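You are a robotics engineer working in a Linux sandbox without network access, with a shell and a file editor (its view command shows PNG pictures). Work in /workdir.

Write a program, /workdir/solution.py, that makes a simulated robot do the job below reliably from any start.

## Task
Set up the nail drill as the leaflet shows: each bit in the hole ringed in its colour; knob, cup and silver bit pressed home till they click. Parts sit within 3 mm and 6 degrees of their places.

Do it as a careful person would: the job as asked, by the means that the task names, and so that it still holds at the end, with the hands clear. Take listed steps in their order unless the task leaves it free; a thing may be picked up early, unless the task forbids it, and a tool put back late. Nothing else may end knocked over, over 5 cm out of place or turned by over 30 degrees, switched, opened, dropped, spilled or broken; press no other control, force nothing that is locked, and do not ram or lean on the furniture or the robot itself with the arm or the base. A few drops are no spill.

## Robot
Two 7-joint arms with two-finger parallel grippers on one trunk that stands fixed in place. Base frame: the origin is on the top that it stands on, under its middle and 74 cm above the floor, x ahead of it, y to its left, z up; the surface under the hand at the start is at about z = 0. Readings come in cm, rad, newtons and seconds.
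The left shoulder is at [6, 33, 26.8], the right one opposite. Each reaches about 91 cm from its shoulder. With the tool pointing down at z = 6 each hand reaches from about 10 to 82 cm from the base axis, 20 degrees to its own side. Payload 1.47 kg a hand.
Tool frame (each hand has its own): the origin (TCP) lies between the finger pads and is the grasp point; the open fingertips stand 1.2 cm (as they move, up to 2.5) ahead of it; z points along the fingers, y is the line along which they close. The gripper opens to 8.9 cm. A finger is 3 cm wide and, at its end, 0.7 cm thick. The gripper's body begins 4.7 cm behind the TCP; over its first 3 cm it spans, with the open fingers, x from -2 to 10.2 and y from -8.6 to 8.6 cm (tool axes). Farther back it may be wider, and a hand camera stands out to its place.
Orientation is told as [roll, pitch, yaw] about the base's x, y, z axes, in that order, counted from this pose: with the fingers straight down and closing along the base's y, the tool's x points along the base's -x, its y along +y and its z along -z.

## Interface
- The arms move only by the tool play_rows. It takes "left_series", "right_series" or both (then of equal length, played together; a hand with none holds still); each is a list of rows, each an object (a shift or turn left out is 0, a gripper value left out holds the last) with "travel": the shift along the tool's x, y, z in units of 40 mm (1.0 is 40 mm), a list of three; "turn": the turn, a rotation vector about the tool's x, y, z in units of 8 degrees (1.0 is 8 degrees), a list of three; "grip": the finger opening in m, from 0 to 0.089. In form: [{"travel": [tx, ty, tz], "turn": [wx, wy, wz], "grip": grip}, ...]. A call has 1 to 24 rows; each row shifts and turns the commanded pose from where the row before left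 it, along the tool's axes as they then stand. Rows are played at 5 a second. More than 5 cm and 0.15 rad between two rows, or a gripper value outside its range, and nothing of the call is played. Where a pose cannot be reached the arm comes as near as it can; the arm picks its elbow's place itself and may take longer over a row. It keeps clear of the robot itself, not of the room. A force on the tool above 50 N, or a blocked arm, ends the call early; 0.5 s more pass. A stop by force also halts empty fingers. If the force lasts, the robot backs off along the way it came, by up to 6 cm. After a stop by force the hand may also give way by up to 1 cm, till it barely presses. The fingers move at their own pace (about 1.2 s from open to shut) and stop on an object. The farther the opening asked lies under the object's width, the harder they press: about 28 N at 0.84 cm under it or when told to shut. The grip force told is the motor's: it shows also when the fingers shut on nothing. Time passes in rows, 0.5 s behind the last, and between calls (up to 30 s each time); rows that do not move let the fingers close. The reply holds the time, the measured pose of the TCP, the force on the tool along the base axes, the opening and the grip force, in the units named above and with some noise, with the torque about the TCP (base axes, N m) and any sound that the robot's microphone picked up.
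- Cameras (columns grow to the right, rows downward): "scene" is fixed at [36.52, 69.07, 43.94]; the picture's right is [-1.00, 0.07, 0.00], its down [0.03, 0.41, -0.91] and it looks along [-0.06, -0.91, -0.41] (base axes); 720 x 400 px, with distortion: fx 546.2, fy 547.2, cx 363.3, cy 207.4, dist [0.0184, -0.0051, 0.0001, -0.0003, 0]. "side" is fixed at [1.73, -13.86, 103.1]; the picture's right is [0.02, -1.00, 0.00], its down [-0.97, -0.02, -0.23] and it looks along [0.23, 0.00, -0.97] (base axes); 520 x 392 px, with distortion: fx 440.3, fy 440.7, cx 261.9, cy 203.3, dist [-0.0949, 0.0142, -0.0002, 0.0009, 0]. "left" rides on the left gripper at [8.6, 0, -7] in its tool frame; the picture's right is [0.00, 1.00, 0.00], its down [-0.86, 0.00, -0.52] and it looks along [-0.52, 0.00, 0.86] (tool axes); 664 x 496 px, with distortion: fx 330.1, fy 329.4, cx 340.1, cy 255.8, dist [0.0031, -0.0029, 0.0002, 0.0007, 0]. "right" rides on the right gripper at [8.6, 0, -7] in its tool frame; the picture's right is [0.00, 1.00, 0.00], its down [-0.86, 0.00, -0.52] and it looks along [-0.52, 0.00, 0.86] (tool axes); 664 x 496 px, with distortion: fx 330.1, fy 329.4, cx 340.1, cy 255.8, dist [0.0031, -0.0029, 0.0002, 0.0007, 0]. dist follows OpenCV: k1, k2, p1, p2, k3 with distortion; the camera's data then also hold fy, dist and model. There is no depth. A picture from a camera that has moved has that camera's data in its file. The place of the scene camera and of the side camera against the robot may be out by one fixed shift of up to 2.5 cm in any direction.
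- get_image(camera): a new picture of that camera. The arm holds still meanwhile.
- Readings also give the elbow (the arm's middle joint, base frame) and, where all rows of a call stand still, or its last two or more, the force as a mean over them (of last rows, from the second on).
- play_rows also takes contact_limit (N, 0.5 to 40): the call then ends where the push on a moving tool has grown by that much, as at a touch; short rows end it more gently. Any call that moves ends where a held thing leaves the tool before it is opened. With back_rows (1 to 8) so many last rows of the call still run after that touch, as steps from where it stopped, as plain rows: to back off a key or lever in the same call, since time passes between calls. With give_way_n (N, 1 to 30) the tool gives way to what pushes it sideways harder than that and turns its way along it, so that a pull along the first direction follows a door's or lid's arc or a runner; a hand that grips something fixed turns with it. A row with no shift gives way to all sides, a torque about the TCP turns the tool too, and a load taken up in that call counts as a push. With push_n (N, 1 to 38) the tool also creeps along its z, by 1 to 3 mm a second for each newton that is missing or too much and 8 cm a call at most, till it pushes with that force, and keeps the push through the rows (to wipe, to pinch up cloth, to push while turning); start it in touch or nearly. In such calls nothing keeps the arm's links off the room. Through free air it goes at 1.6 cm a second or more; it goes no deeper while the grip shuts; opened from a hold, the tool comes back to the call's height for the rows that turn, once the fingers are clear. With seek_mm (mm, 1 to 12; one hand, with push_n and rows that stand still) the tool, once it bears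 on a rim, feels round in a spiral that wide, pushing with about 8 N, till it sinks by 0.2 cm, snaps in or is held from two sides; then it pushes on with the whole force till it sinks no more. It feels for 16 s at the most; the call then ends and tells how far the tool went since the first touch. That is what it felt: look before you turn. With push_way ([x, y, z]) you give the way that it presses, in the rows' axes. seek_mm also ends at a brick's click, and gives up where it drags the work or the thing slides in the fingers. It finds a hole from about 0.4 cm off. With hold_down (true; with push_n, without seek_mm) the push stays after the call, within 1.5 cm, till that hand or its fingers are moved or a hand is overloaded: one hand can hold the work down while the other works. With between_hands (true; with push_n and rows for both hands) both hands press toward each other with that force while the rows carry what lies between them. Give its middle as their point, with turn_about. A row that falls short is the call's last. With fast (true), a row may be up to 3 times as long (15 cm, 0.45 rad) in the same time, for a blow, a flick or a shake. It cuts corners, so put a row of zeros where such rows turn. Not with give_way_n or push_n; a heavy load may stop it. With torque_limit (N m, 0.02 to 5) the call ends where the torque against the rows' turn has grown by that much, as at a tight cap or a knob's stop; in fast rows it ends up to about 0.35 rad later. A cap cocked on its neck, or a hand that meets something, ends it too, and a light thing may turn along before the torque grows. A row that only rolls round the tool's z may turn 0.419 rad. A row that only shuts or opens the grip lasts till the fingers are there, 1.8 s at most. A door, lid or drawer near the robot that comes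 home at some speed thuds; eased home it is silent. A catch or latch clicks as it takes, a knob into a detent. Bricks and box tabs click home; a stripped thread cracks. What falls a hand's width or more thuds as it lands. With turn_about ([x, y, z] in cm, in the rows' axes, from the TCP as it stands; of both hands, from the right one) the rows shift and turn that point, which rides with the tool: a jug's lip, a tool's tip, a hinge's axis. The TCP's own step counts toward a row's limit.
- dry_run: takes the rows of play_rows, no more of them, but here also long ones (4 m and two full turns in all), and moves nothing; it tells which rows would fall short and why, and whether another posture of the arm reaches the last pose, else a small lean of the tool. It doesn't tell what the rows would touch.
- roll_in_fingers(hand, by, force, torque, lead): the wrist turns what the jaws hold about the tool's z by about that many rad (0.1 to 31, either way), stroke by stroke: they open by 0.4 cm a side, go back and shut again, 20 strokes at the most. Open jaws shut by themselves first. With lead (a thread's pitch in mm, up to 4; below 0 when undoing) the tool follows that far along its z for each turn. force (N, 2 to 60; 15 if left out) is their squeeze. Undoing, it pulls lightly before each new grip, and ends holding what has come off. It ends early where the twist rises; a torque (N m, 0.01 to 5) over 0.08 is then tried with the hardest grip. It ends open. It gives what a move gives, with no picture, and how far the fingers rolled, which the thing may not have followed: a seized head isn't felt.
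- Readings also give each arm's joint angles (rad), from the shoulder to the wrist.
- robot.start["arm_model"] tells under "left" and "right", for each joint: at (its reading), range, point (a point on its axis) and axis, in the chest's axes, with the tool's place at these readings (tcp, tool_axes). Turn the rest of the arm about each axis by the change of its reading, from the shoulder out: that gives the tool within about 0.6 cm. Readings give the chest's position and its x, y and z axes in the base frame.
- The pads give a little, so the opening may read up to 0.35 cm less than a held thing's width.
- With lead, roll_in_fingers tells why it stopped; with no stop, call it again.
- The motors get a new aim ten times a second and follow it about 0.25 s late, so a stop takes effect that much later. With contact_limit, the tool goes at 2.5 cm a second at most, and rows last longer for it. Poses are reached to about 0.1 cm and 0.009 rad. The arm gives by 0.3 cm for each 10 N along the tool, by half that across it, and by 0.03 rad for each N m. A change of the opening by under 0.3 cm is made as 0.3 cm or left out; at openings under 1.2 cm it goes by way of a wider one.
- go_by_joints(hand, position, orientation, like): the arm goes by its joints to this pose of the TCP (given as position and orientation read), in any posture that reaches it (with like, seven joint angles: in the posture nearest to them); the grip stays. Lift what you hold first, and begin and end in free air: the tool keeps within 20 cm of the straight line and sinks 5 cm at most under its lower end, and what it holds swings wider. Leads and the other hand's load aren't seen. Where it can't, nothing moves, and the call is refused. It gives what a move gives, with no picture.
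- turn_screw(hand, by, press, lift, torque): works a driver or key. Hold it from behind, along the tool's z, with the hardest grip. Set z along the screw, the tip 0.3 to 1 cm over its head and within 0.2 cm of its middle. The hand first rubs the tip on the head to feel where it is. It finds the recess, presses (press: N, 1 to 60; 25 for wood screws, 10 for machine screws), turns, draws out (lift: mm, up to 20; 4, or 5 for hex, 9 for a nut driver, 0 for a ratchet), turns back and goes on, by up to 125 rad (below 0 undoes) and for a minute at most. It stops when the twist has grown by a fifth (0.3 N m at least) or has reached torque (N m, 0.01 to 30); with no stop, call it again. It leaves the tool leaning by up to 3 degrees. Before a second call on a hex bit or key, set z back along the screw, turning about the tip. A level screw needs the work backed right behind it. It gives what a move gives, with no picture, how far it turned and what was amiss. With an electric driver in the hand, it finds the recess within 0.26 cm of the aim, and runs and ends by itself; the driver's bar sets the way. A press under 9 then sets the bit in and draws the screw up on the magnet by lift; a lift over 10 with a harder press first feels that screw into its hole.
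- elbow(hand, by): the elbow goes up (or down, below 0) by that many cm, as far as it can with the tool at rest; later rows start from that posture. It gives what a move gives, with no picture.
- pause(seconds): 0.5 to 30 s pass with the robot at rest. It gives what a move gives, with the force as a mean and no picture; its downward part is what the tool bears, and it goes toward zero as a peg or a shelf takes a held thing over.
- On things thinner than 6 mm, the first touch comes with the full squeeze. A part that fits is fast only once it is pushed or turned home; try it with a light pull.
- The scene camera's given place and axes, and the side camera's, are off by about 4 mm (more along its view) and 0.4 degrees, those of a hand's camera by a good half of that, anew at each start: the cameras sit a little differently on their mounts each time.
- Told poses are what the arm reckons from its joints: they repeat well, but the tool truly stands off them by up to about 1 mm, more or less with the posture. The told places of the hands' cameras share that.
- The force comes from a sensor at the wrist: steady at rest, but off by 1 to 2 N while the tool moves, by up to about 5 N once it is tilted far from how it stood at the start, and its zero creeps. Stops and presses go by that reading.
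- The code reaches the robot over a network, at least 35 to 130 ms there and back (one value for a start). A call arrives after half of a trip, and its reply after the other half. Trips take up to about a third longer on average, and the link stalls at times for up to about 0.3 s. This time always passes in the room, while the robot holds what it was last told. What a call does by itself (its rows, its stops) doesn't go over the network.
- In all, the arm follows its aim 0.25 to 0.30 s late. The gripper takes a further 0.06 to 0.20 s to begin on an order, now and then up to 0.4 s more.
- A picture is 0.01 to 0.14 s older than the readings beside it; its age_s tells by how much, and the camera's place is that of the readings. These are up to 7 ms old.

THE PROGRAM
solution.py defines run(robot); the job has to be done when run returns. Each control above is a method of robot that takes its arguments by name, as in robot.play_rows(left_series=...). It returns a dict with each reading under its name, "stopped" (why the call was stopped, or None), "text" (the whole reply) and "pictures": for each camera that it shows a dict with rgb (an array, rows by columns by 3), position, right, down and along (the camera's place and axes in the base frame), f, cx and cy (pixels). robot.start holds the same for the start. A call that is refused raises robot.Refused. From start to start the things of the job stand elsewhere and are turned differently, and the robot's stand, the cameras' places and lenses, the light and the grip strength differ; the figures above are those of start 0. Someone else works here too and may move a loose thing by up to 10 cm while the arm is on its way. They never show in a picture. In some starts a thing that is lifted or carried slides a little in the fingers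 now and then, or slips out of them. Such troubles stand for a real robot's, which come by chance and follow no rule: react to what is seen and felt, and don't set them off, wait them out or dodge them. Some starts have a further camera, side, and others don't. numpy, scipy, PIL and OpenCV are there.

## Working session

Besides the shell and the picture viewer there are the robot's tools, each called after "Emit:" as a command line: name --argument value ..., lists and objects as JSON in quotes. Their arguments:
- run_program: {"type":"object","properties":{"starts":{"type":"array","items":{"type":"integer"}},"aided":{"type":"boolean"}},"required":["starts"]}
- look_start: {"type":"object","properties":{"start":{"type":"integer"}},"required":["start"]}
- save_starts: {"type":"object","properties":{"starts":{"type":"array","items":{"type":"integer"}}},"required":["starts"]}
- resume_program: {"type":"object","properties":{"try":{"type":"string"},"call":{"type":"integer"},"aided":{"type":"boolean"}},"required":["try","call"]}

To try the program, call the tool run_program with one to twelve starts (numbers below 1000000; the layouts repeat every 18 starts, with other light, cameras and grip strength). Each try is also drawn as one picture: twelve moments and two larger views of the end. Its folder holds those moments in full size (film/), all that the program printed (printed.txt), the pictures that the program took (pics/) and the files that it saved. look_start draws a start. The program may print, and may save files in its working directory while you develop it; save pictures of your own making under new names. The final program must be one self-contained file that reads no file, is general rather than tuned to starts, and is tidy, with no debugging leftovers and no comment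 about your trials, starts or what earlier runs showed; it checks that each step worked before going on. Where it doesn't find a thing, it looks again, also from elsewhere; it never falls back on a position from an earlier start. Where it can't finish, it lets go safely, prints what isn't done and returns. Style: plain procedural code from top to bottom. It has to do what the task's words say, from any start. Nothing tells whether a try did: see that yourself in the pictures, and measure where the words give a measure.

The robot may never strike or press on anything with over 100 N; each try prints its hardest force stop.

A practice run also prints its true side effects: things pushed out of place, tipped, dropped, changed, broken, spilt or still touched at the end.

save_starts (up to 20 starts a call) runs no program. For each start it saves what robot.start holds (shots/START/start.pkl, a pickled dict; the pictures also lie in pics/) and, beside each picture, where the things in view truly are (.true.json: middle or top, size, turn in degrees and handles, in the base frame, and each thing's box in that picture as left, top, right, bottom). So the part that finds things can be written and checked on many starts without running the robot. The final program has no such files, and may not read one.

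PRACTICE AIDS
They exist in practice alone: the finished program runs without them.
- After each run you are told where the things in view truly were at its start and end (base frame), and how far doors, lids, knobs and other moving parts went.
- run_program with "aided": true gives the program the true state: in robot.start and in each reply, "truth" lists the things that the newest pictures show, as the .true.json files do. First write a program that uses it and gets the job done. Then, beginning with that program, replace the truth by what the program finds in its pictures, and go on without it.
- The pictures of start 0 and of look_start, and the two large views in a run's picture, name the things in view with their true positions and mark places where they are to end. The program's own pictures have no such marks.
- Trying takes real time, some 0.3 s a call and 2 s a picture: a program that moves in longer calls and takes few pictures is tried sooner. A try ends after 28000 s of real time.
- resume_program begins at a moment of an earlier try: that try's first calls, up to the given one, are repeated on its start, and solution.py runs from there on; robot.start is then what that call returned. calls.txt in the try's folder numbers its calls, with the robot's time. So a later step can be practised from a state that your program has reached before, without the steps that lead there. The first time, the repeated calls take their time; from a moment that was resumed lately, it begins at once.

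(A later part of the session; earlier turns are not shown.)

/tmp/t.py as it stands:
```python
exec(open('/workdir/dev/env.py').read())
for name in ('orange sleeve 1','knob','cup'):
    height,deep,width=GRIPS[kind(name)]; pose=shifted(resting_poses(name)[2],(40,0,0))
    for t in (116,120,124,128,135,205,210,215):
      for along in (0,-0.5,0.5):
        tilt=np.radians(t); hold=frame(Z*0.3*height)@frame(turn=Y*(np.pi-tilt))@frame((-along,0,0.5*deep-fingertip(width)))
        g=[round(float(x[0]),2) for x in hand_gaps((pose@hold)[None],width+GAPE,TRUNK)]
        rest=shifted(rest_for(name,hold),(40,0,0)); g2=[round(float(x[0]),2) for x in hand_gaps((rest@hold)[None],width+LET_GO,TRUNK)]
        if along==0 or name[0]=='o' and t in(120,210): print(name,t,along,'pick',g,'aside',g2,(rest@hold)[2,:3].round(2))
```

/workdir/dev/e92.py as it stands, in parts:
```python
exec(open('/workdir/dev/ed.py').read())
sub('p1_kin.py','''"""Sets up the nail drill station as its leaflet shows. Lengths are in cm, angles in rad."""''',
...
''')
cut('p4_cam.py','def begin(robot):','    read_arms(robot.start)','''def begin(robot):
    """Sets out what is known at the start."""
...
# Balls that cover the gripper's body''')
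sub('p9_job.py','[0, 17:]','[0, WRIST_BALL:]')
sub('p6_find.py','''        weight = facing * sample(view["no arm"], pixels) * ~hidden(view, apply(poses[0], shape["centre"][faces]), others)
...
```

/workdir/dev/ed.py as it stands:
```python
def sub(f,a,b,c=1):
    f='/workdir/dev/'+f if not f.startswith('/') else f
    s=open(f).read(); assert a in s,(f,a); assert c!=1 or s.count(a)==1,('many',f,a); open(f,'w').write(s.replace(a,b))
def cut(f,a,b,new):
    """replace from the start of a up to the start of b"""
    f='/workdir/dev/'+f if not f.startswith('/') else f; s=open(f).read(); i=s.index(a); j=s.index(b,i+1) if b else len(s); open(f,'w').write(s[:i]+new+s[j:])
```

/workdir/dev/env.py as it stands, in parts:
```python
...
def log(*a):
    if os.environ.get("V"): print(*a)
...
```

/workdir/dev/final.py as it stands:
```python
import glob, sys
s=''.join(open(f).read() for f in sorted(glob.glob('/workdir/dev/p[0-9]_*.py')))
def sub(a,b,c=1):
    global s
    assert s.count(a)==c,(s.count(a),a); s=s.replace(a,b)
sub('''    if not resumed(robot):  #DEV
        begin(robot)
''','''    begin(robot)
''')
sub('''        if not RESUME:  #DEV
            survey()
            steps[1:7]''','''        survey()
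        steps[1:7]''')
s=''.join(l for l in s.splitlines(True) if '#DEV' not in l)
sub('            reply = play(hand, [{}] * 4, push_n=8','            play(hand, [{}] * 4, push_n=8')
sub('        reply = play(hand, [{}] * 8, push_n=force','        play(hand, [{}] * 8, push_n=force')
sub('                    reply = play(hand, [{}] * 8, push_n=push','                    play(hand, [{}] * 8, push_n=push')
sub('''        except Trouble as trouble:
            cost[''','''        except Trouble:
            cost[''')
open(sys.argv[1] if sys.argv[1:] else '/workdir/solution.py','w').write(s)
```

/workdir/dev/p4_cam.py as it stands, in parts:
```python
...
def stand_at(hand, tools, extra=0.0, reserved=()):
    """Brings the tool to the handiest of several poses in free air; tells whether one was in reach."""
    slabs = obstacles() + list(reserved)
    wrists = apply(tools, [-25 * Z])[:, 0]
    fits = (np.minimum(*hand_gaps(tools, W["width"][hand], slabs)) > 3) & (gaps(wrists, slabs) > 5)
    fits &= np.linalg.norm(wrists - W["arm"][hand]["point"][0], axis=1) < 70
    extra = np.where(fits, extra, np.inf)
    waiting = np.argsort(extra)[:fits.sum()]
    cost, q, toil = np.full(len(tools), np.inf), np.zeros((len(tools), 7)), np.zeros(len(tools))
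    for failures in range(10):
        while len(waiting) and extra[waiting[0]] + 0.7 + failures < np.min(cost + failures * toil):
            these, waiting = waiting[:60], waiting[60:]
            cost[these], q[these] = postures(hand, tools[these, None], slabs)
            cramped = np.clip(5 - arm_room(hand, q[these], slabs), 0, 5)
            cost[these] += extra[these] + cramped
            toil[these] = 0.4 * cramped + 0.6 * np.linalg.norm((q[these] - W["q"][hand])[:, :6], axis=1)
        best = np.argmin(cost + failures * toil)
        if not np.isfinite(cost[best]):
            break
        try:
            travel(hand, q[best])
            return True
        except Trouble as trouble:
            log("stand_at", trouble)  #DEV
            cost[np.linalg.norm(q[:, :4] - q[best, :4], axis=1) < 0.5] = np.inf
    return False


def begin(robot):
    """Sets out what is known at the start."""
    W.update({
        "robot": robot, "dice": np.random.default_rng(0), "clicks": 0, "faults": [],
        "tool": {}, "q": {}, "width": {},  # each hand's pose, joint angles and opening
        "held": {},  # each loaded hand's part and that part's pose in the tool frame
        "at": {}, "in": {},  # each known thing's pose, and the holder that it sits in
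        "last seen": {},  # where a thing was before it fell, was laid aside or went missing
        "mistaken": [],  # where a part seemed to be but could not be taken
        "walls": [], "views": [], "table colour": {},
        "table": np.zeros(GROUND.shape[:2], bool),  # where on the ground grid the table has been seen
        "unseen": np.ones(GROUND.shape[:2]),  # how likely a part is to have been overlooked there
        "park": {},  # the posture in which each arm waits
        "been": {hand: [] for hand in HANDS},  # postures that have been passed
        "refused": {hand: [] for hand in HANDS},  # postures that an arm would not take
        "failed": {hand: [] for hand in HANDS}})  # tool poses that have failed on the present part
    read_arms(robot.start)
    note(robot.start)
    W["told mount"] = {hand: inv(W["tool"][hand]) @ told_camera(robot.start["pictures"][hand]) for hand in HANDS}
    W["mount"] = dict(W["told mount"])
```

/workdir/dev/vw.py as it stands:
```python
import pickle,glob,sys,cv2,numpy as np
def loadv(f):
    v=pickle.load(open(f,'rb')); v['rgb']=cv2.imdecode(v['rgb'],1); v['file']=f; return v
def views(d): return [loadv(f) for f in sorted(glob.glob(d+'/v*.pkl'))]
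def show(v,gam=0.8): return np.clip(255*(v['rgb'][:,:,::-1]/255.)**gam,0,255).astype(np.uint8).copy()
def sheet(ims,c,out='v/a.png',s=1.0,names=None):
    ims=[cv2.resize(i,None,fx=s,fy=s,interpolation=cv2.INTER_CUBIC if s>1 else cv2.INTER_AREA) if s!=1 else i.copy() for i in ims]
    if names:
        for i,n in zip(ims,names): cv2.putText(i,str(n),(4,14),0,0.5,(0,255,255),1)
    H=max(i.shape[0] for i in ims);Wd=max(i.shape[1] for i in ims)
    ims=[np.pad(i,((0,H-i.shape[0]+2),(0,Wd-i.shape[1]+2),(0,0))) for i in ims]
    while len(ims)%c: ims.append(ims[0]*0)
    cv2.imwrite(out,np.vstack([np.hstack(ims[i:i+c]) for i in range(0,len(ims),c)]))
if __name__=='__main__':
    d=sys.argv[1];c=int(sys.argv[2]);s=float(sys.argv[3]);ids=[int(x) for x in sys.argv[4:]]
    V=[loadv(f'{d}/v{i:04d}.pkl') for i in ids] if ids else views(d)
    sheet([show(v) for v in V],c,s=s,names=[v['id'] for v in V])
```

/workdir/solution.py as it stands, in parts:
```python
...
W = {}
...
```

```bash
cd /workdir && cat > dev/e93.py <<'E'
exec(open('/workdir/dev/ed.py').read())
sub('p4_cam.py','''        "mistaken": [],  # where a part seemed to be but could not be taken
''','''        "mistaken": [],  # where a part seemed to be but could not be taken
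        "missed at": np.inf,  # where the last look before a grip did not show the part
        "score": 0,  # how well the pictures bore out the last search
        "sure of ends": 0,  # the best such score for which way round the part lies
        "span": 0,  # the width of the part between the fingers
''')
sub('p4_cam.py','''"tool": {}, "q": {}, "width": {},''','''"tool": {}, "q": {}, "width": {},''')
sub('p9_job.py','''        except Trouble as trouble:
            log("TROUBLE"''','''        except (Trouble, W["robot"].Refused) as trouble:
            log("TROUBLE"''')
sub('p9_job.py','''    except Trouble as trouble:
        W["faults"].append(str(trouble))''','''    except (Trouble, robot.Refused) as trouble:
        W["faults"].append(str(trouble))''')
E
python dev/e93.py; for t in t65 t73 t74 t80 t83; do echo "== $t"; head -12 dev/$t.py | cut -c1-200; done; cat dev/env.py | head -40
```

```text
== t65
exec(open('/workdir/dev/env.py').read())
D=pickle.load(open('/workdir/dev/drops.pkl','rb')); pat=sys.argv[1] if len(sys.argv)>1 else ''
import re
def state(d,i,name,at):
    setup(int(d.split('start')[1])); c=[f for f in sorted(glob.glob(d+'/c*.pkl')) if int(f[-8:-4])<=i][-1]
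    W.update(pickle.load(open(c,'rb')),views=[]); v=lv(d,i); W['at']=dict(v['at']); W['at'].pop(name,None); W['in'].pop(name,None); W['last seen'][name]=at; W['mistaken']=[]
    return v
def verdict(name,p,T):
    if p is None: return 'none'
    e=np.linalg.norm(middle_of(name,p)-middle_of(name,T)); c=p[:3,2]@T[:3,2]
    if name=='hood': return 'ok' if e<0.6 else 'BAD'
    c=abs(c) if 'sleeve' in name or name in('cup','knob') else c
== t73
exec(open('/workdir/dev/fake.py').read())
import re
D=pickle.load(open('/workdir/dev/drops.pkl','rb')); last=None
for d,i,name,at,T,c,tilt in D:
    if (d,name)==last or not re.search(sys.argv[1],f'{d[5:]} {name}'): continue
    last=d,name; setup(int(d.split('start')[1])); load([f for f in sorted(glob.glob(d+'/c*.pkl')) if int(f[-8:-4])<=i][-1])
    v=loadv(f'{d}/v{i:04d}.pkl'); W['at']=dict(v['at']); W['in'].pop(name,None); W['last seen'][name]=at
    if name.endswith('bit'):
        r=resting_poses(name)[0]; h=GRIPS[name][0]; p=frame(turn=Z*(np.arctan2(T[1,2],T[0,2])-np.arctan2(r[1,2],r[0,2])))@r
        T=shifted(p,(apply(T,Z*h)-apply(p,Z*h))*(1,1,0)+Z*(round(lowest_point(name,T)-0.1)*1.0 if c[2]>2 else 0))
        if 6<c[2]: T=shifted(T,Z*(6.4-lowest_point(name,T)))
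    W['at'][name]=T; SEATS2[name]=SEATS.get(name) or SEATS2[name]
== t74
exec(open('/workdir/dev/t73.py').read().split("    out=[]\n")[0]+'''
    print(d[14:],name,pp(T))
    for man in manners(name,T):
        holds,costs,poses,width=ways_to_hold(name,T,man); ways=pick_paths(poses,holds).reshape(-1,2,4,4); slabs=obstacles((name,))
        for op in (width+GAPE,width+GAPE/2):
            c=hand_costs(ways,op,slabs); b,f=hand_gaps(ways[:,1],op,slabs); k=np.argmax(np.minimum(b-0.35,f))
            who={n:np.round([x[0] for x in hand_gaps(ways[k:k+1,1],op,slabs_of(n,p))],2).tolist() for n,p in W['at'].items() if n!=name and min(hand_gaps(ways[k:k+1,1],op,slabs_of(n,p)))[0]<0.17}
            print('  ',man,round(op,1),len(ways),np.isfinite(c).sum(),'best',round(b[k],2),round(f[k],2),who,[np.isfinite(postures(h,ways[np.isfinite(c)],slabs,W['park'][other_hand(h)])[0]).sum() for 
''')
== t80
exec(open('/workdir/dev/env.py').read())
import re
src=open('/workdir/bak/p9_job.py').read(); old={}; exec(src[src.index('def look_at_seat'):src.index('def shows_closed_end')].replace('def look_at_seat','def old_las'))
new_las=look_at_seat
def keep(*a): pass
for d in sorted(glob.glob(f'/workdir/runs/{sys.argv[1]}_start*')):
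    L=open(d+'/log.txt').read().split('\n'); on=False; N=[]
    for l in L:
        if 'PLACED cup' in l: on=True;N=[]
        if on and ('part vs seat' in l or 'PLACED handpiece' in l): N.append((int(l[1:5]),l[l.index(']')+1:].strip()[:60]))
        if 'PLACED handpiece' in l: on=False
    setup(int(d.split('start')[1])); base=None
== t83
exec(open('/workdir/dev/env.py').read())
out=[]
def log(*a): out.append(a)
for d in sorted(glob.glob('/workdir/runs/0[23]*_start*')):
    fs=sorted(glob.glob(d+'/v*.pkl'))[:6]
    L=[l[l.index('calib'):].strip() for l in open(d+'/log.txt') if 'calib' in l] if os.path.exists(d+'/log.txt') else []
    if len(L)!=2 or len(fs)<6: continue
    V=[prepare(loadv(f)) for f in fs]
    for h,l in zip(HANDS,L):
        W['told mount'][h]=V[0]['mount'][h]; W['mount'][h]=V[0]['mount'][h]; t=time.time()
        calibrate(h,[v for v in V if v['hand']==h]); o=out[-1]
        old=np.array(l[l.index('[')+1:-1].split(),float)
import sys,os,pickle,glob,time,json
sys.path.insert(0,'/workdir/dev')
for _f in sorted(glob.glob('/workdir/dev/p[0-9]_*.py')): exec(compile(open(_f).read(),_f,'exec'))
from vw import *
np.set_printoptions(precision=3,suppress=True,linewidth=180)
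class _R: pass
def setup(layout=0):
    r=_R(); r.start=pickle.load(open(f'/workdir/shots/{layout%18}/start.pkl','rb')); begin(r)
setup(0)
def oldview(f,hand,width=8.87):
    p=pickle.load(open(f,'rb')); cam=told_camera(p)
    return prepare(dict(hand=hand,rgb=p['rgb'],tool=cam@inv(W['told mount'][hand]),camera=cam,focal=np.array([p['f'],p['fy']]),centre=np.array([p['cx'],p['cy']]),dist=p['dist'],width=width,id=os.path.basename(f)[:-4]))
_prep=prepare
def prepare(v):
    if 'other hand' not in v:
        o=other_hand(v['hand']);v['other hand']=hand_slabs(tool_poses(o,v['q'][o])[0],8.9) if 'q' in v else []
    return _prep(v)
def log(*a):
    if os.environ.get("V"): print(*a)
def lv(d,i): return prepare(loadv(f'{d}/v{i:04d}.pkl'))
def overlay(v,items,centre=None,h=None,size=440,others=(),gam=0.7,found=False):
    """items: list of (name, pose)"""
    P=[(n,p,contours(v,n,p,others)) for n,p in items]
    if centre is None:
        n,p=items[0]; u=project(v,apply(p,model(n)['skin'])); centre=(u.min(0)+u.max(0))/2
        if h is None: h=max(14,(u.max(0)-u.min(0)).max()*0.62)
    s=size/(2*h)
    M=np.array([[s,0,size/2-s*centre[0]],[0,s,size/2-s*centre[1]]])
    im=cv2.warpAffine(show(v,gam),M,(size,size),flags=cv2.INTER_CUBIC)
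    for n,p,(loc,st) in P:
        if not len(loc): continue
        a=project(v,apply(p,loc-st*0.22))@M[:,:2].T+M[:,2]; b=project(v,apply(p,loc+st*0.22))@M[:,:2].T+M[:,2]
        for x,y in zip(a,b): cv2.line(im,tuple(int(t*16) for t in x),tuple(int(t*16) for t in y),(0,255,0),1,cv2.LINE_AA,4)
    return im
def pp(p): return f"{p[:3,3].round(2)} z{p[:3,2].round(3)} yaw{np.degrees(yaw_of(p)):.1f}"
TN={'nail drill base':'base','bit block':'block','green bullet bit':'green bit','yellow barrel bit':'yellow bit','blue ball bit':'blue bit','red drum bit':'red bit','wire brush':'brush','orange sanding sleeve':'orange sleeve','purple sanding sleeve':'purple sleeve','clear hood':'hood','drill handpiece':'handpiece','speed knob':'knob','charging cup':'cup','bit strip':'rack','pink cone bit':'pink bit','white flame bit':'white bit','handpiece rest':'rest','silver carbide bit':'silver bit','nail drill leaflet':'leaflet'}
def true_pose(x):
    n=TN[x['name']]; R=rot(Z*np.radians(x['yaw']))@rot(X*np.radians(x['tilt'] if x['tilt']>10 else 0))
    if n=='leaflet': return n,frame(x['centre'],R)@frame((0,-x['size'][1]/2,-x['size'][2]/2))
    p=frame(x['centre'],R)@frame((0,0,-x['size'][2]/2))
```

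```bash
cd /workdir && python dev/final.py && python dev/lint.py solution.py && python -c "import solution" && cp solution.py bak/final1.py && tail -32 solution.py && (timeout 1500 python dev/t73.py "." > /tmp/t73.txt 2>&1 &) && (timeout 1500 python dev/t65.py > /tmp/t65.txt 2>&1 &); nproc
```

```text
         "purple sleeve 1": seat("block", PEGS[2], BLOCK_TOP + 1.4, 1.4, hole=False),
         "orange sleeve 2": seat("block", PEGS[1], BLOCK_TOP + 1.4, 1.4, hole=False),
         "purple sleeve 2": seat("block", PEGS[3], BLOCK_TOP + 1.4, 1.4, hole=False),
         "hood": seat("block", (0, 0), BLOCK_TOP, 1.4, hole=False),
         "knob": seat("base", SHAFT, BASE_TOP + 1, 0.95, hole=False, click=True),
         "brush": seat("base", BRUSH_HOLE, BASE_TOP, 1.8),
         "cup": seat("base", WELL, BASE_TOP, 0.8, click=True),
         "handpiece": seat("cup", (0, 0), 4.4, 4),
         "silver bit": seat("handpiece", (0, 0), 12, 1.6, click=True)}
BITS = ["red bit", "blue bit", "green bit", "yellow bit", "pink bit", "white bit"]


def run(robot):
    steps, seats = ["block"] + BITS + list(SEATS)[1:], dict(SEATS)
    begin(robot)
    try:
        survey()
        steps[1:7] = sorted(BITS, key=lambda name: not is_lying(W["at"].get(name, np.eye(4))))
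        while steps:
            if steps[0] not in seats:
                seats.update(read_rings())
            if seats[steps[0]]["holder"] not in W["at"]:
                raise Trouble(f"the {steps[0]} has nothing to go into")
            set_in(steps[0], seats[steps[0]])
            steps.pop(0)
        for hand in HANDS:
            park(hand)
    except (Trouble, robot.Refused) as trouble:
        W["faults"].append(str(trouble))
        let_go_safely()
    faults = W["faults"] + [f"the {name} is not set in" for name in steps]
    print("Not done: " + "; ".join(faults) if faults else "The nail drill is set up.")
2
```

```bash
sleep 240; wc -l /tmp/t73.txt /tmp/t65.txt; grep -c Traceback /tmp/t73.txt /tmp/t65.txt; tail -5 /tmp/t73.txt | cut -c1-200; tail -3 /tmp/t65.txt | cut -c1-200; pgrep -fa "dev/t" | cut -c1-60
```

```text
  22 /tmp/t73.txt
  38 /tmp/t65.txt
  60 total
/tmp/t73.txt:2
/tmp/t65.txt:0
  File "<string>", line 54, in job
  File "/workdir/dev/p9_job.py", line 494, in set_in
    except (Trouble, W["robot"].Refused) as trouble:
                     ^^^^^^^^^^^^^^^^^^
AttributeError: '_R' object has no attribute 'Refused'
51 cup z1.8 t90: | 685 s11 ok 0.60/0.60 | 687 s20 ok 0.61/0.59
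51 handpiece z1.2 t90: | 727 s10 ok 0.59/0.59 | 729 s20 ok 0.53/0.53 | 731 s20 ok 0.40/0.47 | 733 s20 ok 0.53/0.54 | 735 s20 ok 0.41/0.46
 {'ok': 92, 'off': 14, 'none': 20, 'BAD': 5}
```

```bash
cd /workdir && sed -i "s/^class _R: pass/class _R: Refused=KeyboardInterrupt/; s#glob.glob('/workdir/dev/p\[0-9\]_\*.py')#glob.glob('/workdir/'+os.environ.get('SRC','dev')+'/p[0-9]_*.py')#" dev/env.py && (SRC=bak timeout 500 python dev/t65.py > /tmp/t65b.txt 2>&1 &) ; timeout 560 python dev/t73.py "." > /tmp/t73.txt 2>&1; grep -c Traceback /tmp/t73.txt; cut -c1-170 /tmp/t73.txt | tail -40; tail -1 /tmp/t65b.txt; diff /tmp/t65.txt /tmp/t65b.txt | wc -l
```

```text
0
36 yellow bit 19 ['plan left inf 2.6', 'plan left inf 2.6', 'roll left inf [-3.145 -2.933  0.   ]', 'T there is no way to take the yellow bit', 'plan left inf 2.6', 'plan
36 purple sleeve 1 4 ['plan right 5.3 2.9']
36 orange sleeve 2 23 ['plan right 2.7 2.9', 'aside 7.8', 'plan right 5.6 2.9']
36 hood 5 ['plan left 0.3 7.3', 'aside 2.4', 'plan left 1.6 7.3', 'aside 1.5', 'plan left 0.4 7.3']
36 knob 2 ['plan left 3.1 4.4']
39 red bit 12 ['plan right 3.2 5.3', 'aside 4.4', 'plan left 4.0 2.8']
39 blue bit 1 ['plan left 3.9 2.7']
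39 pink bit 3 ['plan left 4.8 2.5']
39 orange sleeve 1 16 ['plan left 1.2 2.9', 'aside 6.7', 'plan left 3.4 2.9']
39 hood 6 ['plan right 0.2 7.3', 'aside 2.4', 'plan right 1.4 7.3', 'aside 2.7', 'plan right 1.8 7.3']
39 knob 2 ['plan right 5.4 4.4']
39 brush 2 ['plan left 3.0 2.8']
39 handpiece 7 ['plan right 2.9 4.0', 'aside 1.5', 'plan right 0.7 4.0']
40 block 1 ['plan left 0.5 6.6']
40 pink bit 16 ['plan left inf 2.5', 'plan left inf 2.5', 'roll left inf [ 1.185  4.133 -0.   ]', 'T there is no way to take the pink bit', 'plan left inf 2.5', 'plan lef
40 purple sleeve 2 4 ['plan right 5.8 2.9']
40 hood 3 ['plan right 1.0 7.3', 'aside 2.3', 'plan right 0.7 7.3', 'aside 3.5', 'plan right 2.0 7.3']
42 red bit 2 ['plan right 4.3 2.8']
42 purple sleeve 1 23 ['plan left 4.0 2.9', 'aside 8.3', 'plan right 5.4 2.9']
42 purple sleeve 2 2 ['plan right 2.7 2.9']
42 hood 2 ['plan left 0.4 7.3']
42 knob 2 ['plan left 2.5 4.4']
42 brush 3 ['plan left 3.0 2.8']
45 red bit 3 ['plan right 8.0 2.8']
45 green bit 10 ['plan right 4.7 6.3', 'aside 3.7', 'plan right 3.3 2.6']
45 pink bit 14 ['plan right 1.8 2.5', 'aside 5.6', 'plan left 3.2 2.5']
45 white bit 7 ['plan left inf 2.4', 'plan left inf 2.4', 'roll right -4.8 [-1.381  0.586  0.   ]', 'plan right 5.0 6.0', 'aside 3.6', 'plan left 3.5 2.4']
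45 orange sleeve 1 21 ['plan left 3.5 3.5', 'aside 5.4', 'plan right 3.2 2.9']
45 orange sleeve 2 3 ['plan left 3.3 2.9']
45 hood 2 ['plan left 0.4 7.3']
45 cup 3 ['plan right 1.6 5.2']
45 handpiece 10 ['plan left inf 4.0', 'plan left inf 4.0', 'roll left 0.2 [ 0.052  1.499 -0.   ]', 'plan left inf 4.0', 'roll left inf [ 0.15   4.297 -0.   ]', 'T there i
51 orange sleeve 2 2 ['plan right 4.5 2.9']
51 hood 8 ['plan right 3.2 7.3', 'aside 0.8', 'plan left 0.6 7.3']
51 cup 3 ['plan right 2.8 5.2']
51 handpiece 4 ['plan left inf 4.0', 'plan left inf 4.0', 'roll left -3.7 [ 1.472 -0.286 -0.   ]', 'plan left inf 4.0', 'roll left -5.0 [ 2.258 -0.439 -0.   ]', 'plan rig
45 handpiece z6.2 t90: | 1050 s10 ok 0.43/0.52 | 1052 s13 ok 0.59/0.67 | 1054 s11 off 0.41/0.6210
```

```bash
cd /workdir && sleep 20; tail -1 /tmp/t65b.txt; diff /tmp/t65.txt /tmp/t65b.txt | cut -c1-150 | head; cmp solution.py bak/final1.py
```

```text
51 handpiece z1.2 t90: | 727 s10 ok 0.59/0.59 | 729 s20 ok 0.53/0.53 | 731 s20 ok 0.40/0.4737,38c37
< 51 handpiece z1.2 t90: | 727 s10 ok 0.59/0.59 | 729 s20 ok 0.53/0.53 | 731 s20 ok 0.40/0.47 | 733 s20 ok 0.53/0.54 | 735 s20 ok 0.41/0.46
<  {'ok': 92, 'off': 14, 'none': 20, 'BAD': 5}
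---
> 51 handpiece z1.2 t90: | 727 s10 ok 0.59/0.59 | 729 s20 ok 0.53/0.53 | 731 s20 ok 0.40/0.47
\ No newline at end of file
```

Emit:
run_program --starts '[106,107,108,109,110,111]' --aided false

```text
start 106: the program ran to its end; ended at 993 s after 600 calls; force stops 0; side effects: none; picture: runs/032_start106/film.png
truly, at the start (base frame, cm): bit block middle [35.1, 50.7, 1.7], turned -16.0 degrees; green bullet bit middle [28.0, 28.9, 3.0], turned 85.0 degrees; yellow barrel bit middle [28.8, 38.5, 2.8], turned 85.0 degrees; pink cone bit middle [27.5, 22.5, 2.8], turned 85.0 degrees; blue ball bit middle [34.9, 14.7, 0.4], turned 49.0 degrees; white flame bit middle [27.7, 25.7, 2.8], turned 85.0 degrees; red drum bit middle [18.2, 44.0, 0.6], turned 171.0 degrees; wire brush middle [27.2, 19.5, 3.7], turned 85.0 degrees; orange sanding sleeve middle [13.2, 0.6, 1.0], turned 172.0 degrees; orange sanding sleeve middle [28.0, -31.7, 1.0], turned -27.0 degrees; purple sanding sleeve middle [16.2, -33.8, 1.0], turned -123.0 degrees; purple sanding sleeve middle [9.4, -24.5, 1.0], turned -53.0 degrees; clear hood middle [43.5, 25.6, 2.8], turned -81.0 degrees; drill handpiece middle [35.2, -22.0, 1.8], turned -13.0 degrees; speed knob middle [-3.3, -19.3, 0.9], turned 116.0 degrees; charging cup middle [27.6, -25.8, 1.8], turned -19.0 degrees
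truly, at the end (base frame, cm): bit block middle [27.5, 3.9, 6.1], turned -90.0 degrees; yellow barrel bit middle [29.1, 6.7, 7.1], turned 135.0 degrees; pink cone bit middle [29.1, 3.9, 7.1], turned 20.0 degrees; blue ball bit middle [26.1, 9.7, 6.8], turned 105.0 degrees; red drum bit middle [26.0, 3.8, 6.8], turned 100.0 degrees; wire brush middle [21.5, 10.1, 6.3], turned 90.0 degrees; orange sanding sleeve middle [29.0, 1.0, 7.4], turned -161.0 degrees; orange sanding sleeve middle [29.1, -2.0, 7.4], turned 3.0 degrees; purple sanding sleeve middle [26.0, 0.9, 7.4], turned 144.0 degrees; purple sanding sleeve middle [26.1, -1.9, 7.4], turned 79.0 degrees; clear hood middle [27.5, 3.9, 7.8], turned -90.0 degrees; drill handpiece middle [27.8, -8.4, 10.6], turned -146.0 degrees; speed knob middle [21.7, -8.5, 5.9], turned 115.0 degrees; charging cup middle [27.9, -8.5, 6.4], turned -45.0 degrees; silver carbide bit middle [27.8, -8.4, 17.0], turned 131.0 degrees; bit strip middle [28.1, 30.5, 1.0], turned -95.0 degrees
The nail drill is set up.

start 107: the program ran to its end; ended at 904 s after 550 calls; force stops 0; side effects: none; picture: runs/032_start107/film.png
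truly, at the start (base frame, cm): bit block middle [12.5, 17.6, 1.7], turned -104.0 degrees; green bullet bit middle [33.0, 24.7, 3.0], turned 89.0 degrees; yellow barrel bit middle [33.1, 34.3, 2.8], turned 89.0 degrees; pink cone bit middle [32.9, 18.3, 2.8], turned 89.0 degrees; blue ball bit middle [20.4, 3.3, 0.4], turned -136.0 degrees; white flame bit middle [32.9, 21.5, 2.8], turned 89.0 degrees; red drum bit middle [38.9, 37.4, 0.6], turned 57.0 degrees; wire brush middle [32.8, 15.2, 3.7], turned 89.0 degrees; orange sanding sleeve middle [44.0, -10.2, 1.0], turned -105.0 degrees; orange sanding sleeve middle [38.6, -37.1, 1.0], turned -26.0 degrees; purple sanding sleeve middle [23.7, -33.3, 1.0], turned -136.0 degrees; purple sanding sleeve middle [14.3, -20.3, 1.0], turned 129.0 degrees; clear hood middle [51.2, 19.0, 2.8], turned -137.0 degrees; drill handpiece middle [40.5, -28.2, 1.8], turned 15.0 degrees; speed knob middle [17.8, -32.3, 0.9], turned 120.0 degrees; charging cup middle [42.3, 5.6, 1.8], turned 143.0 degrees
truly, at the end (base frame, cm): bit block middle [32.4, -1.3, 6.1], turned -92.0 degrees; green bullet bit middle [34.1, 4.5, 7.3], turned 20.0 degrees; yellow barrel bit middle [34.0, 1.6, 7.1], turned 88.0 degrees; pink cone bit middle [33.9, -1.3, 7.1], turned 43.0 degrees; blue ball bit middle [31.0, 4.6, 6.8], turned -111.0 degrees; white flame bit middle [31.0, 1.6, 7.1], turned 87.0 degrees; red drum bit middle [30.8, -1.3, 6.8], turned 96.0 degrees; wire brush middle [26.5, 5.1, 6.3], turned 66.0 degrees; orange sanding sleeve middle [33.7, -7.1, 7.4], turned -141.0 degrees; orange sanding sleeve middle [33.8, -4.2, 7.4], turned 27.0 degrees; purple sanding sleeve middle [30.8, -4.1, 7.4], turned -69.0 degrees; purple sanding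 sleeve middle [30.7, -7.0, 7.4], turned 125.0 degrees; clear hood middle [32.4, -1.4, 7.8], turned -92.0 degrees; drill handpiece middle [32.4, -13.5, 10.6], turned -124.0 degrees; speed knob middle [26.2, -13.4, 5.9], turned 74.0 degrees; charging cup middle [32.4, -13.6, 6.4], turned -89.0 degrees
The nail drill is set up.

start 108: the program ran to its end; ended at 999 s after 597 calls; force stops 0; side effects: none; picture: runs/032_start108/film.png
truly, at the start (base frame, cm): bit block middle [19.1, 13.6, 1.7], turned -96.0 degrees; green bullet bit middle [36.4, 12.8, 3.0], turned 91.0 degrees; yellow barrel bit middle [36.2, 22.4, 2.8], turned 91.0 degrees; pink cone bit middle [36.5, 6.4, 2.8], turned 91.0 degrees; blue ball bit middle [6.2, -7.1, 0.4], turned 63.0 degrees; white flame bit middle [36.4, 9.6, 2.8], turned 91.0 degrees; red drum bit middle [62.1, 4.4, 0.6], turned -24.0 degrees; wire brush middle [36.5, 3.3, 3.7], turned 91.0 degrees; orange sanding sleeve middle [39.8, -20.1, 1.0], turned 155.0 degrees; orange sanding sleeve middle [19.6, -16.3, 1.0], turned 48.0 degrees; purple sanding sleeve middle [15.2, -20.1, 1.0], turned 161.0 degrees; purple sanding sleeve middle [22.6, -47.7, 1.0], turned 38.0 degrees; clear hood middle [46.0, 12.8, 2.8], turned -81.0 degrees; drill handpiece middle [38.2, -36.1, 1.8], turned -21.0 degrees; speed knob middle [17.9, -52.0, 0.9], turned 120.0 degrees; charging cup middle [14.1, -8.6, 1.8], turned -48.0 degrees
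truly, at the end (base frame, cm): bit block middle [32.5, -11.2, 6.1], turned -90.0 degrees; green bullet bit middle [33.9, -5.5, 7.3], turned 21.0 degrees; yellow barrel bit middle [34.1, -8.3, 7.1], turned 112.0 degrees; pink cone bit middle [34.1, -11.2, 7.1], turned 46.0 degrees; blue ball bit middle [31.1, -5.4, 6.8], turned 88.0 degrees; white flame bit middle [31.1, -8.3, 7.1], turned 87.0 degrees; red drum bit middle [31.1, -11.2, 6.8], turned 75.0 degrees; wire brush middle [26.5, -5.0, 6.3], turned 23.0 degrees; orange sanding sleeve middle [34.1, -17.1, 7.4], turned -92.0 degrees; orange sanding sleeve middle [34.0, -14.1, 7.4], turned 124.0 degrees; purple sanding sleeve middle [31.0, -17.0, 7.4], turned 160.0 degrees; purple sanding sleeve middle [31.1, -14.1, 7.4], turned 29.0 degrees; clear hood middle [32.5, -11.3, 7.8], turned -90.0 degrees; drill handpiece middle [32.9, -23.5, 10.6], turned -147.0 degrees; speed knob middle [26.8, -23.5, 5.9], turned -84.0 degrees; charging cup middle [33.0, -23.5, 6.4], turned -102.0 degrees
the red bit has to be taken anew
the cup has to be taken anew
The nail drill is set up.

start 109: the program ran to its end; ended at 919 s after 538 calls; force stops 0; side effects: none; picture: runs/032_start109/film.png
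truly, at the start (base frame, cm): bit block middle [4.4, -18.0, 1.7], turned 136.0 degrees; green bullet bit middle [34.9, 3.1, 3.0], turned 91.0 degrees; yellow barrel bit middle [34.7, 12.7, 2.8], turned 91.0 degrees; pink cone bit middle [35.0, -3.3, 2.8], turned 91.0 degrees; blue ball bit middle [29.6, -2.9, 0.4], turned 23.0 degrees; white flame bit middle [34.9, -0.1, 2.8], turned 91.0 degrees; red drum bit middle [24.8, 7.4, 0.6], turned 15.0 degrees; wire brush middle [35.0, -6.4, 3.7], turned 91.0 degrees; orange sanding sleeve middle [36.4, -52.9, 1.0], turned 13.0 degrees; orange sanding sleeve middle [28.8, -44.5, 1.0], turned 81.0 degrees; purple sanding sleeve middle [33.1, -51.4, 1.0], turned 111.0 degrees; purple sanding sleeve middle [28.5, -60.3, 1.0], turned -76.0 degrees; clear hood middle [46.8, 6.2, 2.8], turned 91.0 degrees; drill handpiece middle [40.5, -46.9, 1.8], turned -1.0 degrees; speed knob middle [18.5, -48.6, 0.9], turned 57.0 degrees; charging cup middle [47.5, -41.0, 1.8], turned 150.0 degrees
truly, at the end (base frame, cm): bit block middle [32.5, -21.3, 6.1], turned -90.0 degrees; green bullet bit middle [34.0, -15.5, 7.3], turned -157.0 degrees; yellow barrel bit middle [34.1, -18.4, 7.1], turned 89.0 degrees; pink cone bit middle [34.1, -21.2, 7.1], turned -45.0 degrees; blue ball bit middle [31.0, -15.6, 6.8], turned 7.0 degrees; white flame bit middle [31.1, -18.5, 7.1], turned 67.0 degrees; red drum bit middle [31.1, -21.2, 6.8], turned 36.0 degrees; wire brush middle [26.5, -15.0, 6.3], turned 90.0 degrees; orange sanding sleeve middle [34.0, -27.1, 7.4], turned 44.0 degrees; orange sanding sleeve middle [34.0, -24.2, 7.4], turned -106.0 degrees; purple sanding sleeve middle [31.0, -27.1, 7.4], turned 116.0 degrees; purple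 sanding sleeve middle [31.1, -24.2, 7.4], turned -125.0 degrees; clear hood middle [32.6, -21.3, 7.8], turned 90.0 degrees; drill handpiece middle [32.8, -33.6, 10.6], turned -148.0 degrees; speed knob middle [26.6, -33.5, 5.9], turned 49.0 degrees; charging cup middle [32.8, -33.5, 6.4], turned -114.0 degrees
The nail drill is set up.

start 110: the program ran to its end; ended at 1004 s after 597 calls; force stops 0; side effects: none; picture: runs/032_start110/film.png
truly, at the start (base frame, cm): bit block middle [13.7, 63.5, 1.7], turned 97.0 degrees; green bullet bit middle [33.2, 51.6, 3.0], turned 87.0 degrees; yellow barrel bit middle [33.7, 61.2, 2.8], turned 87.0 degrees; pink cone bit middle [32.8, 45.2, 2.8], turned 87.0 degrees; blue ball bit middle [14.7, 39.8, 0.4], turned 3.0 degrees; white flame bit middle [33.0, 48.4, 2.8], turned 87.0 degrees; red drum bit middle [20.6, 58.3, 0.6], turned -49.0 degrees; wire brush middle [32.6, 42.1, 3.7], turned 87.0 degrees; orange sanding sleeve middle [25.8, 5.6, 1.0], turned -92.0 degrees; orange sanding sleeve middle [7.5, 16.1, 1.0], turned -52.0 degrees; purple sanding sleeve middle [31.2, 6.8, 1.0], turned 74.0 degrees; purple sanding sleeve middle [45.1, 19.9, 1.0], turned 99.0 degrees; clear hood middle [42.7, 58.6, 2.8], turned 74.0 degrees; drill handpiece middle [41.8, -0.9, 1.8], turned 8.0 degrees; speed knob middle [49.6, 20.2, 0.9], turned 28.0 degrees; charging cup middle [18.7, 27.5, 1.8], turned 26.0 degrees
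truly, at the end (base frame, cm): bit block middle [32.6, 28.8, 6.1], turned -91.0 degrees; green bullet bit middle [34.2, 34.5, 7.3], turned -47.0 degrees; yellow barrel bit middle [34.1, 31.7, 7.1], turned 1.0 degrees; pink cone bit middle [34.2, 28.9, 7.1], turned -23.0 degrees; blue ball bit middle [31.0, 34.6, 6.8], turned 163.0 degrees; white flame bit middle [31.1, 31.7, 7.1], turned 23.0 degrees; red drum bit middle [31.0, 28.8, 6.8], turned -85.0 degrees; wire brush middle [26.6, 35.1, 6.3], turned 67.0 degrees; orange sanding sleeve middle [34.0, 26.0, 7.4], turned -90.0 degrees; orange sanding sleeve middle [34.0, 23.1, 7.4], turned -129.0 degrees; purple sanding sleeve middle [31.0, 23.1, 7.4], turned 76.0 degrees; purple sanding sleeve middle [31.1, 26.0, 7.4], turned 124.0 degrees; clear hood middle [32.6, 28.8, 7.8], turned 89.0 degrees; drill handpiece middle [32.7, 16.5, 10.6], turned 167.0 degrees; speed knob middle [26.6, 16.6, 5.9], turned -15.0 degrees; charging cup middle [32.8, 16.5, 6.4], turned -10.0 degrees
the blue bit has to be taken anew
the brush is not where it was
the cup has to be taken anew
The nail drill is set up.

start 111: the program ran to its end; ended at 1019 s after 576 calls; force stops 0; side effects: none; picture: runs/032_start111/film.png
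truly, at the start (base frame, cm): bit block middle [19.0, 50.8, 1.7], turned -137.0 degrees; green bullet bit middle [31.9, 57.9, 3.0], turned 83.0 degrees; yellow barrel bit middle [33.1, 67.4, 2.8], turned 83.0 degrees; pink cone bit middle [31.2, 51.5, 2.8], turned 83.0 degrees; blue ball bit middle [49.8, 28.2, 0.4], turned -81.0 degrees; white flame bit middle [31.5, 54.7, 2.8], turned 83.0 degrees; red drum bit middle [49.8, 36.1, 0.6], turned 77.0 degrees; wire brush middle [30.8, 48.5, 3.7], turned 83.0 degrees; orange sanding sleeve middle [42.2, 0.9, 1.0], turned 25.0 degrees; orange sanding sleeve middle [36.5, -14.8, 1.0], turned -168.0 degrees; purple sanding sleeve middle [47.2, -9.1, 1.0], turned -87.0 degrees; purple sanding sleeve middle [31.9, 7.8, 1.0], turned 8.0 degrees; clear hood middle [50.5, 59.6, 2.8], turned -161.0 degrees; drill handpiece middle [31.4, -1.8, 1.8], turned -5.0 degrees; speed knob middle [18.6, 9.2, 0.9], turned 169.0 degrees; charging cup middle [8.6, 3.0, 1.8], turned 24.0 degrees
truly, at the end (base frame, cm): bit block middle [32.3, 28.9, 6.1], turned -89.0 degrees; green bullet bit middle [33.7, 34.8, 7.3], turned 159.0 degrees; yellow barrel bit middle [33.7, 31.8, 7.1], turned 2.0 degrees; pink cone bit middle [33.8, 28.9, 7.1], turned -23.0 degrees; blue ball bit middle [30.6, 34.7, 6.8], turned -68.0 degrees; white flame bit middle [30.7, 31.8, 7.1], turned 1.0 degrees; red drum bit middle [30.7, 29.0, 6.8], turned -72.0 degrees; wire brush middle [26.1, 35.0, 6.3], turned 159.0 degrees; orange sanding sleeve middle [33.9, 23.2, 7.4], turned 82.0 degrees; orange sanding sleeve middle [33.8, 26.1, 7.4], turned -133.0 degrees; purple sanding sleeve middle [30.9, 26.0, 7.4], turned -92.0 degrees; purple sanding sleeve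 middle [30.9, 23.1, 7.4], turned -29.0 degrees; clear hood middle [32.3, 29.0, 7.8], turned 91.0 degrees; drill handpiece middle [33.0, 16.7, 10.6], turned 169.0 degrees; speed knob middle [26.7, 16.5, 5.9], turned 101.0 degrees; charging cup middle [32.9, 16.6, 6.4], turned -81.0 degrees
the red bit has to be taken anew
the cup has to be taken anew
The nail drill is set up.
```

```bash
cd /workdir && ls runs/032_start106 runs/032_start106/film; ls runs/032_start106/pics | tail -6; tail -12 runs/032_start107/calls.txt | cut -c1-200; grep -ci "click\|snap" runs/032_start10*/calls.txt
```

```text
runs/032_start106:
calls.txt
film
film.png
pics
printed.txt
solution.py

runs/032_start106/film:
00_0s.png
01_32s.png
02_107s.png
03_141s.png
04_178s.png
05_255s.png
06_314s.png
07_438s.png
08_543s.png
09_671s.png
10_923s.png
11_993s.png
639_left.json
639_left.png
644_right.json
644_right.png
645_left.json
645_left.png
536 887.9 s get_image
537 888.0 s get_image
538 890.9 s play_rows
539 893.0 s play_rows
540 893.8 s play_rows
541 895.0 s play_rows
542 895.0 s get_image
543 895.1 s get_image
544 897.8 s go_by_joints
545 899.6 s go_by_joints
546 901.8 s go_by_joints
547 904.2 s go_by_joints
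runs/032_start106/calls.txt:0
runs/032_start107/calls.txt:0
runs/032_start108/calls.txt:0
runs/032_start109/calls.txt:0
```

View /workdir/runs/032_start106/film.png

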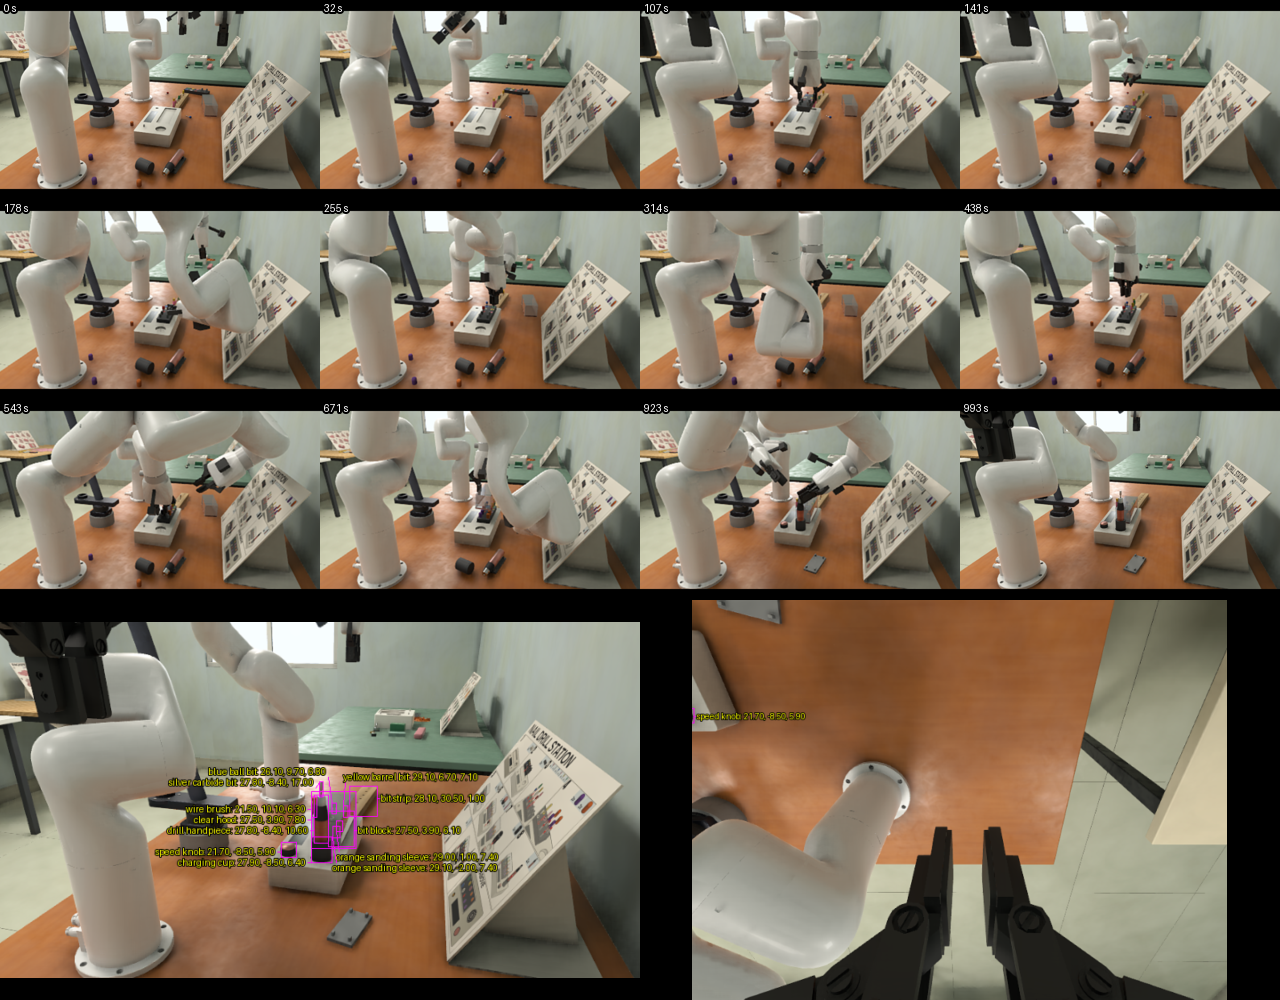

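```bash
cd /workdir && cat > dev/last.py <<'E'
import sys,glob,cv2,numpy as np,json,re
rows=[]
for d in sorted(glob.glob(f'/workdir/runs/{sys.argv[1]}_start*')):
    fs=sorted(glob.glob(d+'/pics/*_left.png')+glob.glob(d+'/pics/*_right.png'),key=lambda f:int(f.split('/')[-1].split('_')[0]))[-2:]
    ims=[]
    for f in fs:
        im=cv2.imread(f); im=(255*(im/255.)**0.75).astype(np.uint8)[20:420,90:570]; cv2.putText(im,d[-8:]+' '+f.split('/')[-1],(4,14),0,0.5,(0,0,255),1); ims.append(im)
    rows.append(np.hstack(ims))
rows+=[rows[0]*0]*(len(rows)%2)
cv2.imwrite('/workdir/v/a.png',np.vstack([np.hstack(rows[i:i+2]) for i in range(0,len(rows),2)]))
E
python dev/last.py 032
```

```text
(no output)
```

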